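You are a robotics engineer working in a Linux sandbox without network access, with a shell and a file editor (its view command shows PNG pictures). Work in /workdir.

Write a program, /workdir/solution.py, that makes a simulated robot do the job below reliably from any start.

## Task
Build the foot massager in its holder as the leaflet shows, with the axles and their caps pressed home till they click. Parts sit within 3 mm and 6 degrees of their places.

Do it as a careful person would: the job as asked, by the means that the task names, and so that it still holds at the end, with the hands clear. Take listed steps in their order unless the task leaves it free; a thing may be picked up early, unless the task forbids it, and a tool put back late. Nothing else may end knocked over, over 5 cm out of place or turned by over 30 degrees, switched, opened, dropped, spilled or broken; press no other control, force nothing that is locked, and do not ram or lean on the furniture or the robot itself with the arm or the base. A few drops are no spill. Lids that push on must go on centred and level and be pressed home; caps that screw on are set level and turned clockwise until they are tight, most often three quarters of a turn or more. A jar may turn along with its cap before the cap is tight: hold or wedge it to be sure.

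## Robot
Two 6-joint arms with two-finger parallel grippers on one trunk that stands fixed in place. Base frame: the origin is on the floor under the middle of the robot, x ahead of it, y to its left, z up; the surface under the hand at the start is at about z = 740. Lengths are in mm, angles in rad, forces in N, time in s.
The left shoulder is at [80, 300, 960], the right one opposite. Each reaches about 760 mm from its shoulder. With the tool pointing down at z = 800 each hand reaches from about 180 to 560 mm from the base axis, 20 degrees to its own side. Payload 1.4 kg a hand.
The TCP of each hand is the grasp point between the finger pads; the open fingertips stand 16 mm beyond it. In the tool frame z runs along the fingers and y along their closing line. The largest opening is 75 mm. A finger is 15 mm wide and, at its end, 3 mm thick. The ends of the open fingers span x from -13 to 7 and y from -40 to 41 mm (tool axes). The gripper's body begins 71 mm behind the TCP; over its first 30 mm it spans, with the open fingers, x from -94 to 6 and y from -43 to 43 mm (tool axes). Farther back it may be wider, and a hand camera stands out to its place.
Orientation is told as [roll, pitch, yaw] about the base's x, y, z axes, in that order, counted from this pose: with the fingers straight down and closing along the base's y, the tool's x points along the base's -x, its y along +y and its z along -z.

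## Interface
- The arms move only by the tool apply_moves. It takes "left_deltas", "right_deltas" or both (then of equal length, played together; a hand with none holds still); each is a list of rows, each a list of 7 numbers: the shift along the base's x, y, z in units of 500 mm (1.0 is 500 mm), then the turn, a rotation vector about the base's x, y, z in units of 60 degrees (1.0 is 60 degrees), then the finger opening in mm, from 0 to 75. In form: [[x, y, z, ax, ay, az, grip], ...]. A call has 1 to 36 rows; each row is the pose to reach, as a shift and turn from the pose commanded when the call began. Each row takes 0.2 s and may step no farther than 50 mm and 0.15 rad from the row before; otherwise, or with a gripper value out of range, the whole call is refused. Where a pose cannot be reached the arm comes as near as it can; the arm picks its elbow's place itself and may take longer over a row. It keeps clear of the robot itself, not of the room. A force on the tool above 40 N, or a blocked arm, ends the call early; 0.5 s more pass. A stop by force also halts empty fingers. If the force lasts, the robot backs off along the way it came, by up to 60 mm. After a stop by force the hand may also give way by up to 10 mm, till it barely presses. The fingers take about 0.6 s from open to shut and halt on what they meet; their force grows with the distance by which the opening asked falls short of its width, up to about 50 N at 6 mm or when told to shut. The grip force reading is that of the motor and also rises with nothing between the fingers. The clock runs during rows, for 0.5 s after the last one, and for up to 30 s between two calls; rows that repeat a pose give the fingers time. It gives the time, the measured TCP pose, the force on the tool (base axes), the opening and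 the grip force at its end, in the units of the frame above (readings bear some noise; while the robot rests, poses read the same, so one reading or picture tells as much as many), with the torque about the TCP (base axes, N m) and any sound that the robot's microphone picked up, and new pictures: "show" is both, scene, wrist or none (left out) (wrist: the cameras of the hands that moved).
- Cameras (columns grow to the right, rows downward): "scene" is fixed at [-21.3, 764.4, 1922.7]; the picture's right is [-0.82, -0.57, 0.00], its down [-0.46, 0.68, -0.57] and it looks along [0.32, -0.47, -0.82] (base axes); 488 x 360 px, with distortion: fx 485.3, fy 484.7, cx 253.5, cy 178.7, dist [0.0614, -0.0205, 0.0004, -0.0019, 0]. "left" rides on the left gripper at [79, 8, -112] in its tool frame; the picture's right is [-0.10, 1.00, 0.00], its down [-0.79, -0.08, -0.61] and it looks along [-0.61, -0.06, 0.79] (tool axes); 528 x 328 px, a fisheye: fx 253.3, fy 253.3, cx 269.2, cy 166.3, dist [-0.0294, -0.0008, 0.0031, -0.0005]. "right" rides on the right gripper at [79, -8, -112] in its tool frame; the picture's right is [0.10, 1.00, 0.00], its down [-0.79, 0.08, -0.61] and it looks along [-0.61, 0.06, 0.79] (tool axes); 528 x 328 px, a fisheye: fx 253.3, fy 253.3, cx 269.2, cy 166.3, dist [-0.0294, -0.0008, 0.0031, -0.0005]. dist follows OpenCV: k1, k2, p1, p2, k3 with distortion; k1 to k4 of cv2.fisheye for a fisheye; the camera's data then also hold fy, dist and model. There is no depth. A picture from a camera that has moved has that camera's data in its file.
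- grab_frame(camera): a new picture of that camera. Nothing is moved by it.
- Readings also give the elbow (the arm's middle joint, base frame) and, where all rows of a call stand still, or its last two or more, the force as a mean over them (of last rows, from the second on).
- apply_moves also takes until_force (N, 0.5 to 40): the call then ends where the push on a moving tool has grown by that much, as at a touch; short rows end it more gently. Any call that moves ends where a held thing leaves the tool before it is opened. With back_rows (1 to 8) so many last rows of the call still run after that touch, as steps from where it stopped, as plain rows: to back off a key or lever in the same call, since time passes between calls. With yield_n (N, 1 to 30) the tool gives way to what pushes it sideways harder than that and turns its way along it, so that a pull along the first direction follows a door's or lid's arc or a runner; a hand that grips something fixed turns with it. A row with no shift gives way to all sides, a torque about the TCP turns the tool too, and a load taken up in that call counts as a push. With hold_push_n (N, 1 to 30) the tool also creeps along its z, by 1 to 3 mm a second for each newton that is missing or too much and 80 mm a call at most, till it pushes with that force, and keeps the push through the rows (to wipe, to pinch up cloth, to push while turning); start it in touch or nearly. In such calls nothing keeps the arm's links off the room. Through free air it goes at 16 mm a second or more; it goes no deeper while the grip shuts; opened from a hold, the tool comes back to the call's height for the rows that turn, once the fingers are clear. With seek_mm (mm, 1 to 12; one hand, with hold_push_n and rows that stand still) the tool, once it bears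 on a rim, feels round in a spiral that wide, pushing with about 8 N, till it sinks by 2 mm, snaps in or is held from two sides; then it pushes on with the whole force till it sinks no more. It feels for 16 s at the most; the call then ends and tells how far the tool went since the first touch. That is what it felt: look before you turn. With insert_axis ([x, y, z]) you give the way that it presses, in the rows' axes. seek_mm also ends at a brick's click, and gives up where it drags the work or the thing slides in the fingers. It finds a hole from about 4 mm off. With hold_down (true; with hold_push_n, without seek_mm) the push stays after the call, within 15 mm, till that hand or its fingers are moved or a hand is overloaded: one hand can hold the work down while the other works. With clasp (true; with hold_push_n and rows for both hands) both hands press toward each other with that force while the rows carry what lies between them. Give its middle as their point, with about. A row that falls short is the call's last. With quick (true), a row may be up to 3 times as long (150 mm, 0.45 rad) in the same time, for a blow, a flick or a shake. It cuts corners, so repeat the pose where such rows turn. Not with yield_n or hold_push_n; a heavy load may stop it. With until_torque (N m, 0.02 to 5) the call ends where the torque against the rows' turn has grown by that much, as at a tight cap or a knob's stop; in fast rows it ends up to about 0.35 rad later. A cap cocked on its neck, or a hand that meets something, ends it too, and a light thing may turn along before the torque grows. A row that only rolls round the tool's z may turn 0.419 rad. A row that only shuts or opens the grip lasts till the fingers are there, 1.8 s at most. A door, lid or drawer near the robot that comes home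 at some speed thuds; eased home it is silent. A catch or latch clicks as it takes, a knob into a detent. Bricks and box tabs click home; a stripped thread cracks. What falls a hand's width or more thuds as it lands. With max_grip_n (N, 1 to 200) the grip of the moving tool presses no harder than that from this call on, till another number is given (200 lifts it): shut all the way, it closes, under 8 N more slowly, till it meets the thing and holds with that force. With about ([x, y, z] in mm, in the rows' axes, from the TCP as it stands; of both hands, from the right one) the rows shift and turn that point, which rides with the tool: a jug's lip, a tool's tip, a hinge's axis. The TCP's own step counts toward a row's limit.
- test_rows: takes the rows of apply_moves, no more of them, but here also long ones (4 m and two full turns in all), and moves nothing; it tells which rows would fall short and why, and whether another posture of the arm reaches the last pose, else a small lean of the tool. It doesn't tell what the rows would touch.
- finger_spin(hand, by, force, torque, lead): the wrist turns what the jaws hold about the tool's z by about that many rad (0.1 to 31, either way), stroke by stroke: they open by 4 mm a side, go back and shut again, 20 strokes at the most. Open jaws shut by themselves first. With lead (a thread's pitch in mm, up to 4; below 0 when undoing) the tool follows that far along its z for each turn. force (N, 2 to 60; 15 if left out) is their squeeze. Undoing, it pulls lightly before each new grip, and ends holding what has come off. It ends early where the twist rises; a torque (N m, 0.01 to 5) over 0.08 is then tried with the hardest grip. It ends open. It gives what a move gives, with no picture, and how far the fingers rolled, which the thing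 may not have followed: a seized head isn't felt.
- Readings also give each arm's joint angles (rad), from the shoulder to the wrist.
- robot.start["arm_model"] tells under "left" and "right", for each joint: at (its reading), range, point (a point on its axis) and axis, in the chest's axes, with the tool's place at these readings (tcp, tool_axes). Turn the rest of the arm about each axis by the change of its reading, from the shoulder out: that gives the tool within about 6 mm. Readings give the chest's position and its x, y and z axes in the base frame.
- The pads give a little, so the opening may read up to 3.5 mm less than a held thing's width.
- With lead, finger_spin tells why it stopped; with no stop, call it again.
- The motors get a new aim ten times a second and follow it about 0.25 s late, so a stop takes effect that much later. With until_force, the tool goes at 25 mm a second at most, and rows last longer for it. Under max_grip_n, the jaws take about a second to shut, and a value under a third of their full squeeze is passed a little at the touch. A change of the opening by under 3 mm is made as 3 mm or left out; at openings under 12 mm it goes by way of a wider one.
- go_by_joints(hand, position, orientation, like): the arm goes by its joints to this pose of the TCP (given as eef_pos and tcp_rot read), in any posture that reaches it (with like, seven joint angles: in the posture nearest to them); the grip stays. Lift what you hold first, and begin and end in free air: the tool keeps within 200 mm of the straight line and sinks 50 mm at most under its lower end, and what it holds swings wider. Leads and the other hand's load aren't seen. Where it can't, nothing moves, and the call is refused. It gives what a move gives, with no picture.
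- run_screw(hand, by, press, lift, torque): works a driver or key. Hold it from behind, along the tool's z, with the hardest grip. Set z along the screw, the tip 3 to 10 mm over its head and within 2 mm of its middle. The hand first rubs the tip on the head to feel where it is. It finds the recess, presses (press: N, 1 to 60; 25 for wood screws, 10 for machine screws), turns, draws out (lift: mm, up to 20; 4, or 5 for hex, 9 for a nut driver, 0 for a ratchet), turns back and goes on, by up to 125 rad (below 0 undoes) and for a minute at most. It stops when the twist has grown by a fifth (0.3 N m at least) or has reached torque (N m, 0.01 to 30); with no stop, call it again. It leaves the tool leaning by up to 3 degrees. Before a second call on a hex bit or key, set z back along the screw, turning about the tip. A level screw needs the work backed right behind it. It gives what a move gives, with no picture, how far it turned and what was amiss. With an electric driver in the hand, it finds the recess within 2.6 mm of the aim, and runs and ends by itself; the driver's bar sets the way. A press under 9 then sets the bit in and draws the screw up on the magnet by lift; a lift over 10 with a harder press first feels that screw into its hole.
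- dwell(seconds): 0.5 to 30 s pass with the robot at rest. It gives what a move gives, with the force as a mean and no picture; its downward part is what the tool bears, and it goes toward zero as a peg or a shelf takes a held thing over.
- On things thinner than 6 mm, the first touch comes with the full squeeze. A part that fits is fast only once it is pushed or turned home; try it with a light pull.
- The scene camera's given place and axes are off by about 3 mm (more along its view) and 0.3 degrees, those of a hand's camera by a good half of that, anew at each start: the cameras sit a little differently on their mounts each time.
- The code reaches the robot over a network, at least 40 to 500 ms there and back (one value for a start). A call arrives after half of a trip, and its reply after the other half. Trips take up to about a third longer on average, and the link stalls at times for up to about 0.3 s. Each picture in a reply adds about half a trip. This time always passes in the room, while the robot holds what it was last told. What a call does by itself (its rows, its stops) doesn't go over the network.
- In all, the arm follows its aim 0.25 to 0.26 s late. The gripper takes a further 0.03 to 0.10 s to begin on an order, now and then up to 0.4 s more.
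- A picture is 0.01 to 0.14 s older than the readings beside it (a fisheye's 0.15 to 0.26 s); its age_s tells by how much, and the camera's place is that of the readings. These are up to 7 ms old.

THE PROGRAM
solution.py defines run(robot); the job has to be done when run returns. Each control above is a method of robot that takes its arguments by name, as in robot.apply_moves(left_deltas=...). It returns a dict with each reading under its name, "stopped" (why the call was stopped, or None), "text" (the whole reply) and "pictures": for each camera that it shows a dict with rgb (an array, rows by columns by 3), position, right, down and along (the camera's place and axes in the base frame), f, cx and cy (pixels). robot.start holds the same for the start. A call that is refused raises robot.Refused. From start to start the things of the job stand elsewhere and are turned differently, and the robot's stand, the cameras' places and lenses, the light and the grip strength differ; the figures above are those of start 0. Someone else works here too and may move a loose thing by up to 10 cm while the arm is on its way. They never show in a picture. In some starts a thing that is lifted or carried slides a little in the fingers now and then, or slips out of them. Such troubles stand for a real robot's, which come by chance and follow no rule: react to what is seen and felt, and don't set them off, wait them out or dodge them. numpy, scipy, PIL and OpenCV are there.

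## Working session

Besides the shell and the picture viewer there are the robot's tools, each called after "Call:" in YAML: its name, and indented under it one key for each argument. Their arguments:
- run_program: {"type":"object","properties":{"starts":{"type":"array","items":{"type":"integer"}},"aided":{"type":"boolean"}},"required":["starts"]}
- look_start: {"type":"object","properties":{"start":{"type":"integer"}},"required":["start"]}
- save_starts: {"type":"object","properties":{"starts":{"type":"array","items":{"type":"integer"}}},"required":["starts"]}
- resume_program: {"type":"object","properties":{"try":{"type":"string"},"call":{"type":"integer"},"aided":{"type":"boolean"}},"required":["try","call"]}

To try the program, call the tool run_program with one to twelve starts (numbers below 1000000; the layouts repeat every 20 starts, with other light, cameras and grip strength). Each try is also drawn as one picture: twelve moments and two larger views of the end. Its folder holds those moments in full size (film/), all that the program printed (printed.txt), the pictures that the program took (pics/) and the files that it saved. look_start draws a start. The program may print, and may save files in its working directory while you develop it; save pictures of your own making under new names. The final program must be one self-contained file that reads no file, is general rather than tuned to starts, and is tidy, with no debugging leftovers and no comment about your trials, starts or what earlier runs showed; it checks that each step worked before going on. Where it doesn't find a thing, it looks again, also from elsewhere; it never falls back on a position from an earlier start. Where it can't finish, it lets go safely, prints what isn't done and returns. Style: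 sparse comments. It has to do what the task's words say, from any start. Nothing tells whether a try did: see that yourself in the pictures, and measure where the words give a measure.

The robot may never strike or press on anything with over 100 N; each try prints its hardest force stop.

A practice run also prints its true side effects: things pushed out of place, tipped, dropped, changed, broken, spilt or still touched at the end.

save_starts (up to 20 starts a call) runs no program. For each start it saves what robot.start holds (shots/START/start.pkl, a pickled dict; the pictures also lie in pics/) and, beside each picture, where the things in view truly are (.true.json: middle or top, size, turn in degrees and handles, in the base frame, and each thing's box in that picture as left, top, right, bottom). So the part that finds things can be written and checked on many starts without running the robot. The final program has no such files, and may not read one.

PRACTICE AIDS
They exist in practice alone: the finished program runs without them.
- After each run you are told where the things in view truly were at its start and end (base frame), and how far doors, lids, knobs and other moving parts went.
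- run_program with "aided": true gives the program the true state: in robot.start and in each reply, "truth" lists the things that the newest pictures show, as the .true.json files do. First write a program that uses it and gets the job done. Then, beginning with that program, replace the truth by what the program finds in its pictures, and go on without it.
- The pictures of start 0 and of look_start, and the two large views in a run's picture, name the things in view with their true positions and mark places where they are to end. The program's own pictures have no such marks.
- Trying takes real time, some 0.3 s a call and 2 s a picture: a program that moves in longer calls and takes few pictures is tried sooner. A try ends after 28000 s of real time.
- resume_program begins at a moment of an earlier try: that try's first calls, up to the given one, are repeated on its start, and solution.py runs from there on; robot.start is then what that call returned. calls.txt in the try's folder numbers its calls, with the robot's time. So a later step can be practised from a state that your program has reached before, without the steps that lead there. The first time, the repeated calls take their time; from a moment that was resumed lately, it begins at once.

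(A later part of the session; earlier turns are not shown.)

View /workdir/start0/pics/000_scene.png

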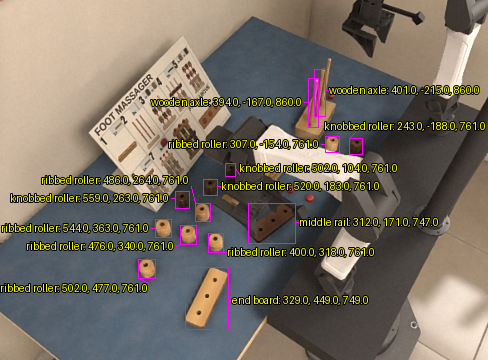

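```bash
cd /workdir && cat lg.py mv.py snaps.py dbg.py t8.py; ls runs | tail -20; diff -r src src_025 | head -150
```

```text
import sys,re
run,s=sys.argv[1],sys.argv[2]; a=int(sys.argv[3]) if len(sys.argv)>3 else 0; b=int(sys.argv[4]) if len(sys.argv)>4 else 99999
opts=sys.argv[5] if len(sys.argv)>5 else ''
n=0
for l in open(f'/workdir/runs/{int(run):03d}_start{s}/log.txt'):
    m=re.search(r'#(\d+)|CHECKPOINT (\d+)',l)
    if m: n=int(m.group(1) or m.group(2))
    if not a<=n<=b: continue
    l=re.sub(r"'stops so far(: \d+)?',? ?",'',l)
    if l.rstrip().endswith(' []'): continue
    if l.startswith('  look') and 'l' not in opts: continue
    if l.startswith('  settle') and 's' not in opts: continue
    if l.startswith('    ') and not l.startswith('   #'): continue
    if 'heard: thud' in l and len(l)<28 and 't' not in opts: continue
    if l.startswith(('  width','CHECK')) and 'q' in opts: continue
    print(re.sub(r' +',' ',l.rstrip())[:230])
import sys
from an10 import *
m=parse(f'runs/{int(sys.argv[1]):03d}_start{sys.argv[2]}/moves.txt')
for n,side,k,da,dq,lag,F,tau,q in m:
    if int(sys.argv[3])<=n<=int(sys.argv[4]):
        Lk=Linkage(-1 if side=='left' else 1); f=Lk.forward(q)
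        print(n,side[0],k,'dq',dq.round().astype(int),'lag',lag.astype(int),'dTCP',(Lk.jacobian(q)@dq/1000)[:3].round(1),'F',F)
import sys,re,glob
from an10 import *
for d in sorted(sum([glob.glob('runs/%03d_start*'%int(r)) for r in sys.argv[1:]],[])):
    try: m={r[0]:r for r in parse(d+'/moves.txt')}
    except Exception as e: continue
    out=[];snap=None
    for l in open(d+'/log.txt'):
        g=re.match(r"\s+#(\d+) .*snap",l)
        if g: snap=int(g.group(1))
        g=re.match(r"\s+pressed #(\d+) (\w+)",l)
        if g:
            n=int(g.group(1)); k=snap if g.group(2)=='True' else n-1
            if k in m: out.append('%s%s:%.0f'%('' if g.group(2)=='True' else 'x',m[k][1][0],m[k][6][2])+('(%.0f)'%m[k-1][6][2] if k-1 in m else ''))
    print(d,' '.join(out[:16]))
import sys,pickle,json,time,importlib,types
import numpy as np, cv2
import build
L=types.ModuleType('lib'); sys.modules['lib']=L
exec(compile(build.source(),'lib.py','exec'),L.__dict__); open('/workdir/lib.py','w').write(build.source())
from lib import *
from mont import mont
from tr import truth
np.set_printoptions(precision=2,suppress=True,linewidth=200)
def shot(s): return pickle.load(open(f'/workdir/shots/{s}/start.pkl','rb'))
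def overlay(M,view,k=2,arms=True):
    M.stage(view)
    im=cv2.resize(np.clip(view.rgb[...,::-1],0,255).astype(np.uint8),None,fx=k,fy=k,interpolation=cv2.INTER_CUBIC)
    def poly(h,c):
        p=view.project(outline(h,view.eye,0.005)[0]); cv2.polylines(im,[np.rint(((p+.5)*k-.5)*8).astype(np.int32)],True,c,1,cv2.LINE_AA,3)
    for t in view.things:
        c=(0,255,0) if t.kind in (RIBBED,END) else (255,255,0) if t.kind in (KNOBBED,RAIL) else (255,0,255)
        if t.clash>.15: c=(0,0,255)
        for h in t.hulls()+[carry(t.frame,h) for h in t.kind.holes]: poly(h,c)
    if arms:
        cs,_=cv2.findContours(cv2.resize(view.robot,None,fx=k,fy=k,interpolation=0),cv2.RETR_LIST,cv2.CHAIN_APPROX_SIMPLE); cv2.drawContours(im,cs,-1,(0,200,255),1)
    return im
def masks(view):
    im=np.zeros(view.shape+(3,),np.uint8); im[view.blue]=(200,80,0); im[view.white]=(255,255,255); im[view.wood]=(0,160,200); im[view.red]=(0,0,255); return im
def setup(st):
    M=Map(); A={s:Arm(s,st) for s in ('left','right')}
    for a in A.values(): M.add(a,np.r_[FAULT_SPREAD,WOBBLE]); M.arms.append(a)
    S=M.add(Thing(None,camera_frame(st['pictures']['scene'])),[4,4,4,.006,.006,.006])
    return M,A,S
def rests(kind):
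    if kind is HOLDER: return standing(0,0,np.radians([86,90,94]),0)
    if kind.family in('board','stand'): return standing(0,0,np.radians(np.arange(0,180,5)),0)
    return [np.eye(4)]
from off import *
R=Run(25,sys.argv[1])
for k,k2 in zip(R.states,R.states[1:]):
    if k>int(sys.argv[2]): break
    job=R.job(k)
    axles=[s.part for s in job.steps[0] if s.done]
    if len(axles)<3: continue
    pair=[n for n in R.pics if k<n<k2 and n+1 in R.pics and {R.cam(n),R.cam(n+1)}=={'left','right'}]
    if not pair: continue
    n=pair[0]; R.pose_arms(job,n); views=[R.view(job,n),R.view(job,n+1)]
    seat=[s for st in job.steps for s in st[::-1] if not s.done][0]
    job.map.loosen(job.work,PLAY)
    for a in axles: job.map.loosen(a,[0,0,0,.02,.02,0])
    job.map.fit(views)
    print(n,seat.kind.name[:4],seat.slot,*[str((carry(a.local,[0,0,224])-[s*46,0,0])[:2].round(1))+'%.1f'%a.support for a,s in zip(axles,(-1,0,1))],(job.work.local[:3,2]*224)[:2].round(1))
015_start3
016_start2
017_start0
017_start2
018_start1
018_start2
018_start4
018_start5
018_start6
018_start7
019_start2
020_start2
021_start2
022_start2
023_start2
024_start2
025_start20
025_start26
025_start27
025_start29
diff -r src/50_map.py src_025/50_map.py
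27c27
<         self.seen, self.shown, self.strikes, self.tries = 0, 0, 0, 0
---
>         self.seen, self.shown, self.strikes = 0, 0, 0
37,41d36
<     @property
<     def gainsaid(self):
<         """Whether the last pictures showed the cloth in its place; a glossy face may mirror some."""
<         return self.clash > (0.5 if self.support > 0.6 else 0.2)
< 
164,166c159,165
<     def probes(self, view, things):
<         """Points just inside and just outside the open outlines, more of them where these bend."""
<         pairs = [np.zeros((2, 0, 3))]
---
>     def register(self, view):
>         """A first, rough turn and shift of a camera whose pose is too vague for outlines to be traced."""
>         things = [thing for thing in view.things if thing.parent not in self.arms and thing.kind not in (LEAFLET, AXLE)]
>         rows, vague = self.vagueness(view.mount)
>         if not things or np.trace(vague[3:, 3:]) < 0.015 ** 2:
>             return None
>         inner, outer = [], []
167a167
>             points, outward = outline(thing.hulls()[0], view.eye, 0.04)
169,190c169,173
<             for look, points, outward, _, normals in self.contour(view, thing):
<                 way = np.cumsum(0.1 + np.minimum(norm(normals - np.roll(normals, 1, 0)), 0.8))
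<                 some = np.searchsorted(way, np.arange(0.2, way[-1], 0.6))
<                 if look in ("wood", "red"):
<                     pairs.append([points[some] + side * margin * outward[some] for side in (-1, 1)])
<         return np.concatenate(pairs, 1)
< 
<     def register(self, views, body, spread):
<         """Searches for a hand or a thing that is too far off for outlines to be traced; gives rows and their step."""
<         hand, tests = body in self.arms, []
<         for view in views:
<             self.stage(view)
<             image = view.wood.astype(np.float32) - view.blue - view.white
<             if hand:
<                 things = [thing for thing in view.things if view.mount is body and thing.parent not in self.arms]
<             else:
<                 things, own = [body] * (body in view.things), np.zeros(view.shape, np.uint8)
<                 view.paint(own, body.hulls()[0], 1)
<                 image *= view.crowd <= own
<             pairs = self.probes(view, things)
<             if pairs.shape[1] > 4:
<                 tests.append((view, cv2.GaussianBlur(image, (0, 0), 2.5), pairs[:, ::pairs.shape[1] // 150 + 1]))
---
>             inner.append(points - margin * outward)
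>             outer.append(points + margin * outward)
>         inner, outer = np.vstack(inner), np.vstack(outer)
>         image = cv2.GaussianBlur(view.wood.astype(np.float32) - view.blue, (0, 0), 2.5)
>         mount = view.mount.frame
193,199c176,178
<             moved = (body.frame @ inverse(bump(body.frame, steps)) if hand
<                      else body.parent.frame @ bump(body.local, steps) @ inverse(body.frame))
<             worth = 0
<             for view, image, pairs in tests:
<                 within, beside = (view.pick(image, view.project(carry(moved, points))) for points in pairs)
<                 worth += (np.minimum(within, 0) + np.maximum(within, 0) * np.maximum(-beside, 0) * 2).mean(1)
<             return worth
---
>             back = mount @ inverse(bump(mount, steps))
>             within, beside = (view.pick(image, view.project(carry(back, points))) for points in (inner, outer))
>             return (np.minimum(within, 0) + np.maximum(within, 0) * np.maximum(-beside, 0) * 2).mean(1)
201,208c180
<         if not tests:
<             return None
<         rows = self.vagueness(body)[0] if hand else np.eye(len(self.doubt))[body.index]
<         more = rows[:, body.index] * spread
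<         step, worth = search(score, rows @ self.doubt @ rows.T + more @ more.T)
<         if worth < score(np.zeros((1, 6)))[0] + 0.15:
<             return None
<         self.loosen(body, spread)
---
>         step, _ = search(score, vague)
227,231c199
<     def fit(self, views, only=None, astray=()):
<         """Fits the estimate to the views; astray names bodies that may be far off, each with how far."""
<         def gain(doubt, rows):
<             return doubt @ rows.T @ inverse(rows @ doubt @ rows.T + np.diag(np.repeat([0.04, 1e-6], 3)))
< 
---
>     def fit(self, views, only=None):
233,241c201,210
<         total, leads = np.zeros(size), []
<         for rows, step in filter(None, (self.register(views, body, spread) for body, spread in astray)):
<             step = gain(self.doubt, rows) @ step
<             self.nudge(step)
<             total += step
<             leads.append(rows)
<         prior = doubt = self.doubt
<         for rows in leads:
<             doubt = doubt - 0.9 * gain(doubt, rows) @ rows @ doubt
---
>         prior, doubt, total = self.doubt, self.doubt, np.zeros(size)
>         for view in views:
>             self.stage(view)
>             rough = self.register(view) if view.mount in self.arms and not only else None
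>             if rough:
>                 rows, step = rough
>                 gain = doubt @ rows.T @ inverse(rows @ doubt @ rows.T + np.diag([4, 4, 4, 1e-4, 1e-4, 1e-4]) / 100)
>                 self.nudge(gain @ step)
>                 total = total + gain @ step
>                 doubt = doubt - 0.9 * gain @ rows @ doubt
diff -r src/60_arm.py src_025/60_arm.py
5d4
< SHOULDER, UPPER_BALLS = np.eye(6)[1], 5
67c66
<         """Centres and radii of spheres that cover the upper arm, the forearm, the hand and its load."""
---
>         """Centres and radii of spheres that cover the forearm, the hand and its load at these postures."""
72,75c71,73
<         links = [joints[..., k, :] + share * (joints[..., k + 1, :] - joints[..., k, :])
<                  for k, count in ((1, UPPER_BALLS), (2, 6), (3, 2)) for share in np.arange(count) / count]
<         centres = np.concatenate([np.stack(links + [joints[..., 4, :]], -2), carry(self.truly(q), hand[:, :3])], -2)
<         return centres, np.r_[np.full(len(links) + 1, 52), hand[:, 3]]
---
>         links = [joints[..., 2, :] + share * (joints[..., 3, :] - joints[..., 2, :]) for share in np.linspace(0, 1, 7)]
>         links = np.stack(links + [joints[..., 3:5, :].mean(-2), joints[..., 4, :]], -2)
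>         return np.concatenate([links, carry(self.truly(q), hand[:, :3])], -2), np.r_[np.full(9, 52), hand[:, 3]]
83c81
<         some = ((radii > 10) | (np.arange(len(radii)) % 6 == 0)) & (np.arange(len(radii)) >= UPPER_BALLS)
---
>         some = (radii > 10) | (np.arange(len(radii)) % 6 == 0)
```

```bash
cd /workdir && python3 lg.py 25 27 0 2000 q | cut -c1-170 | head -150
```

```text
 MAP #5 16
 MAP #7 +kno[ 425. -242.] +cap[ 341. -327.] +cap[ 428. -329.] +rib[ 491. -352.] +kno[480. -83.]
 MAP #15 +axl[ 629. -250.] +axl[ 634. -298.] +axl[ 629. -250.] +axl[ 624. -202.] -end[ 761. -511.]
SURVEY #24 {'holder': 1, 'stand': 1, 'board': 2, 'roller': 13, 'cap': 3, 'axle': 3, 'leaflet': 1} 7
PLAN #25 the axle at -14 mm over hole 3 right [ 624. -204. 748.] [ 0.93 -0.2 -0.31]
 dipped #46 [-0.1 0.4 -3.9] F [-2.5 -2.9 2.1]
 #52 ['heard: snap']
 pressed #53 True [24] [ 0.2 2.2 -14.6] 1.7 F [-1.2 -1.9 -0.7]
PLAN #56 the axle at -14 mm over hole 2 right [ 629. -252. 748.] [ 0.7 -0.51 -0.5 ]
 dipped #84 [-0.7 1.1 -2.9] F [-4.3 -1.3 2.9]
 #90 ['heard: snap']
 pressed #91 True [30] [ -0.9 0.4 -13.8] 0.7 F [-1.4 -0.6 -0.9]
PLAN #94 the axle at -14 mm over hole 1 right [ 634. -300. 748.] [ 0.75 -0.53 -0.4 ]
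 dipped #122 [-1. -0.1 -4. ] F [-4.5 -0.3 2.5]
 #127 ['heard: snap']
 pressed #128 True [32] [ -1.1 -0.4 -13.2] 1.3 F [-0.3 -0.7 -0.5]
 seated [ 0.2 -0. 0.6] [ 0.6 -0. 57. ] 0.83 0.0
 seated [-0. 0. 1.3] [-0.1 0.2 57. ] 0.74 0.0
 seated [-0.4 0.3 0.5] [-0.3 -0.6 57. ] 0.93 0.0
PLAN #135 the ribbed roller at 0 mm over hole 3 left [415. 406. 740.] [ 0.2 0.68 -0.71]
 dipped #155 [ -0.4 0.4 -17.4] F [-2.3 1.1 -0.4]
PLAN #159 the knobbed roller at 0 mm over hole 2 left [639. 197. 740.] [ 0.7 -0.12 -0.71]
 MAP #161 -axl[ 629. -252.]
 dipped #185 [ 0.4 0.2 -13.6] F [-1.4 0.2 0.5]
 MAP #189 +end[ 606. -255.]
PLAN #189 the ribbed roller at 0 mm over hole 1 right [368. 198. 740.] [ 0.33 0.63 -0.71]
 dipped #211 [ 0.3 -0.1 -16.2] F [-1.7 -1.5 0.8]
 seated [ 0.1 -0.1 -0.1] [ 0.1 -0. 57. ] 0.89 0.0
 seated [ 0.1 -0.3 0.1] [-0. -0.1 57. ] 0.74 0.0
 seated [-0.3 0. 0.8] [-0.2 -0.2 57. ] 0.33 0.0
PLAN #219 the knobbed roller at 42 mm over hole 3 left [ 400. -117. 740.] [ 0.53 -0.47 -0.71]
 dipped #239 [ 0.3 0.1 -15. ] F [-2. 1. 0.4]
PLAN #243 the ribbed roller at 42 mm over hole 2 left [432. 254. 740.] [ 0.48 0.52 -0.71]
 dipped #267 [ -0.1 -0.1 -17.3] F [-3.3 0.3 0.3]
PLAN #271 the knobbed roller at 42 mm over hole 1 right [ 487. -351. 740.] [ 0.6 -0.37 -0.71]
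 dipped #292 [ 0. -0.8 -16.2] F [-2.9 -2.4 0.4]
 seated [ 0.2 -0. -0.5] [-0. 0. 57.] 0.52 0.0
 seated [-0.4 -0.3 0.9] [ 0.2 -0. 57. ] 0.62 0.0
 seated [ 0.3 -0.4 0.4] [ 0. -0.2 57. ] 0.69 0.0
PLAN #300 the middle rail at 84 mm over hole 2 left [386. 33. 740.] [ 0.18 0.19 -0.97]
RELAY pass False
MEET [311. 62. 897.] [-0.02 -0.55 -0.83] [306. -44. 928.] [ 0.05 0.78 -0.62]
 dipped #336 [ -0.2 -0.5 -15.9] F [-1.8 -1.3 0.2]
 seated [-0. -0. 0.8] [-0. -0.3 57. ] 0.58 0.0
PLAN #344 the knobbed roller at 98 mm over hole 3 left [555. 301. 740.] [ 0.34 -0.62 -0.71]
 dipped #364 [ 0.5 0.1 -17. ] F [-3.3 0.6 0.5]
PLAN #368 the ribbed roller at 98 mm over hole 2 left [551. 233. 740.] [ 0.67 0.23 -0.71]
 dipped #390 [ -1.3 0.6 -16.8] F [-4.1 1.3 -1.1]
PLAN #394 the knobbed roller at 98 mm over hole 1 right [ 423. -241. 740.] [ 0.47 -0.53 -0.71]
 dipped #414 [ 0.5 1.2 -14.8] F [-1.9 -1.2 0.9]
 seated [ 0.1 0.1 -0.8] [ 0. -0.1 57. ] 0.52 0.0
 seated [-0.4 0.4 0.6] [-0. 0.2 57. ] 0.73 0.0
 seated [ 0.5 -0.6 0.2] [ 0. -0.3 57. ] 0.84 0.0
PLAN #422 the ribbed roller at 140 mm over hole 3 left [630. 117. 740.] [ 0.29 -0.71 -0.64]
 dipped #454 [ -0.5 0. -17.4] F [-3.2 0. -0.1]
PLAN #458 the knobbed roller at 140 mm over hole 2 right [479. -82. 740.] [ 0.41 0.65 -0.64]
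 dipped #484 [ 0.1 0.4 -18.3] F [-2.6 -1.3 -0.3]
PLAN #488 the ribbed roller at 140 mm over hole 1 right [658. -38. 740.] [ 0.64 0.42 -0.64]
 dipped #512 [ 0.9 0.1 -15.7] F [-1.6 -0.9 0.5]
 seated [ 0.2 -0.2 0.9] [ 0.2 -0.1 57. ] 0.41 0.0
 seated [-0.1 0.2 -0.3] [-0.1 0.1 57. ] 0.79 0.0
 seated [ 0.4 -0.1 0.3] [ 0.3 -0.2 57. ] 0.74 0.0
PLAN #520 the end board at 182 mm over hole 2 left [597. 427. 740.] [ 0.58 -0.29 -0.77]
RELAY pass False
MEET [325. 105. 923.] [ 0.02 -0.75 -0.66] [329. -8. 937.] [-0.02 0.88 -0.48]
 dipped #586 [ 0.5 0.8 -18.8] F [-3. -0.7 -0.4]
 seated [0.3 0.4 0.5] [-0.1 -0.1 57. ] 0.86 0.0
PLAN #594 the cap at 201 mm over hole 3 left [ 378. -181. 740.] [ 0.44 -0.47 -0.77]
 dipped #615 [ 0.2 -0.4 -1. ] F [-2.3 0.6 1.3]
 dipped #631 [-0. 0.1 -3.2] F [-5.4 3.1 0.8]
 dipped #642 [-0.1 0.6 -1.8] F [-2.1 1.2 0.9]
 dipped #653 [-0.3 0. -1.2] F [-4.4 3. 0.5]
 dipped #672 [-0.5 2. -0.8] F [-1.7 0.9 2. ]
 dipped #688 [ 1.8 -0.4 -2.6] F [-1.9 0.5 1.1]
SAY Trying again: the cap at 201 mm over hole 3 does not go on.
 dipped #700 [-0.5 -0. -1.3] F [-2.5 2.2 0.3]
 dipped #710 [ 0.4 -0.7 -2.6] F [-4.4 3. -0.3]
 dipped #721 [ 0.5 -0.1 -2.5] F [-2.2 1.9 1.4]
 dipped #731 [-0. -0.4 -2.1] F [-4.2 1.9 0.3]
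 dipped #742 [-0.3 -0.3 -3.1] F [-4.8 3. -0.8]
 dipped #753 [ 0.7 0.5 -2.9] F [-1.9 1.5 1.2]
SAY Trying again: the cap at 201 mm over hole 3 does not go on.
 dipped #767 [-0.5 0.5 -3.4] F [-2.6 1.6 -0.1]
 dipped #778 [-0.3 -0.5 -1.3] F [-2.9 1. 1.3]
 dipped #790 [-0.4 -0.6 -2. ] F [-3.2 2. 0.3]
 dipped #806 [ 0.7 -1.5 -0.7] F [-2.2 2.5 0.3]
 dipped #818 [ 0.9 0.6 -1.3] F [-3.1 2.1 0.3]
 dipped #830 [-1.3 2.5 0.1] F [-4.3 2.5 0.8]
SAY Trying again: the cap at 201 mm over hole 3 does not go on.
 dipped #844 [ 0.4 0.3 -3.5] F [-1.4 0.5 0.9]
 #851 ['heard: snap']
 pressed #852 True [36] [ 1.1 0.1 -6.6] 1.7 F [-5.7 -0.2 -3.1]
PLAN #855 the cap at 201 mm over hole 2 left [ 340. -324. 740.] [ 0.35 -0.68 -0.64]
 dipped #880 [ 1. -0.1 -4.3] F [-1.8 2. 0.7]
 #887 ['heard: snap']
 pressed #888 True [32] [ 0.9 -0.3 -6.3] 1.1 F [-1.8 2.8 -1.4]
PLAN #891 the cap at 201 mm over hole 1 right [ 426. -326. 740.] [ 0.33 -0.55 -0.77]
 dipped #910 [ 0.5 0.1 -1.5] F [-2.8 -2.1 0.9]
 dipped #938 [ 1.2 -0.2 -1.9] F [-7.2 -6.1 0. ]
 dipped #949 [ 1.3 0. -1.3] F [-5.3 -3.8 0. ]
 dipped #960 [ 1.2 -1.3 -1.2] F [-4.4 -3. 0.1]
 dipped #977 [ 0.9 0.5 -1.8] F [-4.9 -4.1 0.3]
 dipped #988 [ 0.4 -1.2 -1.5] F [-2.9 -3.2 0.8]
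SAY Trying again: the cap at 201 mm over hole 1 does not go on.
 dipped #1003 [ 0.9 -0.1 -1.2] F [-4.6 -4.3 1.2]
 dipped #1018 [ 1.3 -0.3 -1. ] F [-4.4 -6. -1. ]
 dipped #1029 [1.4 0.3 0. ] F [-4.5 -2.8 0.3]
 dipped #1039 [ 0.6 -0.8 -0.8] F [-0.2 -0.6 2.4]
 dipped #1058 [ 3.6 -1.9 2. ] F [-6.9 -5.6 -0.2]
 dipped #1073 [ 0.9 -2. -0.1] F [-7.3 -6. -0.8]
SAY Trying again: the cap at 201 mm over hole 1 does not go on.
 dipped #1099 [-0. -0.1 -1.2] F [-2.1 -2.7 0.8]
 dipped #1115 [-0.2 0.5 -5.6] F [-2.5 -2.6 1.8]
 #1122 ['heard: snap']
 pressed #1123 True [30] [-2. 1.3 -9.6] 2.4 F [-1.5 -2.2 -1.8]
 seated [-0.2 0. -0. ] [-0. -0. 57.] 0.92 0.0
 seated [-0. 0.2 0.9] [-0. -0.1 57. ] 0.67 0.0
 seated [0.1 0.1 0.8] [-0.2 0.4 57. ] 0.83 0.0
SAY DONE
END wall 3748 cpu 165
```

```bash
cd /workdir && for s in 20 26 29; do echo == $s; grep -c . runs/025_start$s/log.txt; grep SAY runs/025_start$s/log.txt | sed 's/[0-9]\+ mm/N mm/' | sort | uniq -c | sort -rn | head -12; done; ls runs/025_start27 | grep -v '^o[0-9]' | head -50 | tr '\n' ' '
```

```text
== 20
1668
     11 SAY Trying again: the cap at N mm over hole 3 does not go on.
      2 SAY Trying again: the middle rail at N mm over hole 2 does not go on.
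      1 SAY Trying again: the left arm was held back.
== 26
531
     18 SAY Trying again: the ribbed roller is not where it was.
      9 SAY Trying again: the right arm was stopped (out of reach).
      2 SAY Trying again: the right arm has no free way.
      1 SAY Trying again: the middle rail is not where it was.
      1 SAY Trying again: the left arm was stopped (out of reach).
      1 SAY FAILED the ribbed roller at N mm over hole 1 could not be fitted
== 29
1201
     13 SAY Trying again: the cap at N mm over hole 3 does not go on.
      1 SAY Trying again: the knobbed roller is not where it was.
      1 SAY Trying again: the cap has slipped out.
      1 SAY FAILED the cap at N mm over hole 3 could not be fitted
calls.txt film film.png log.txt moves.txt pics printed.txt pulses.txt shade.txt solution.py state0024.pkl state0055.pkl state0093.pkl state0134.pkl state0158.pkl state0188.pkl state0218.pkl state0242.pkl state0270.pkl state0299.pkl state0319.pkl state0343.pkl state0367.pkl state0393.pkl state0421.pkl state0457.pkl state0487.pkl state0519.pkl state0541.pkl state0593.pkl state0692.pkl state0757.pkl state0834.pkl state0854.pkl state0890.pkl state0993.pkl state1079.pkl 
```

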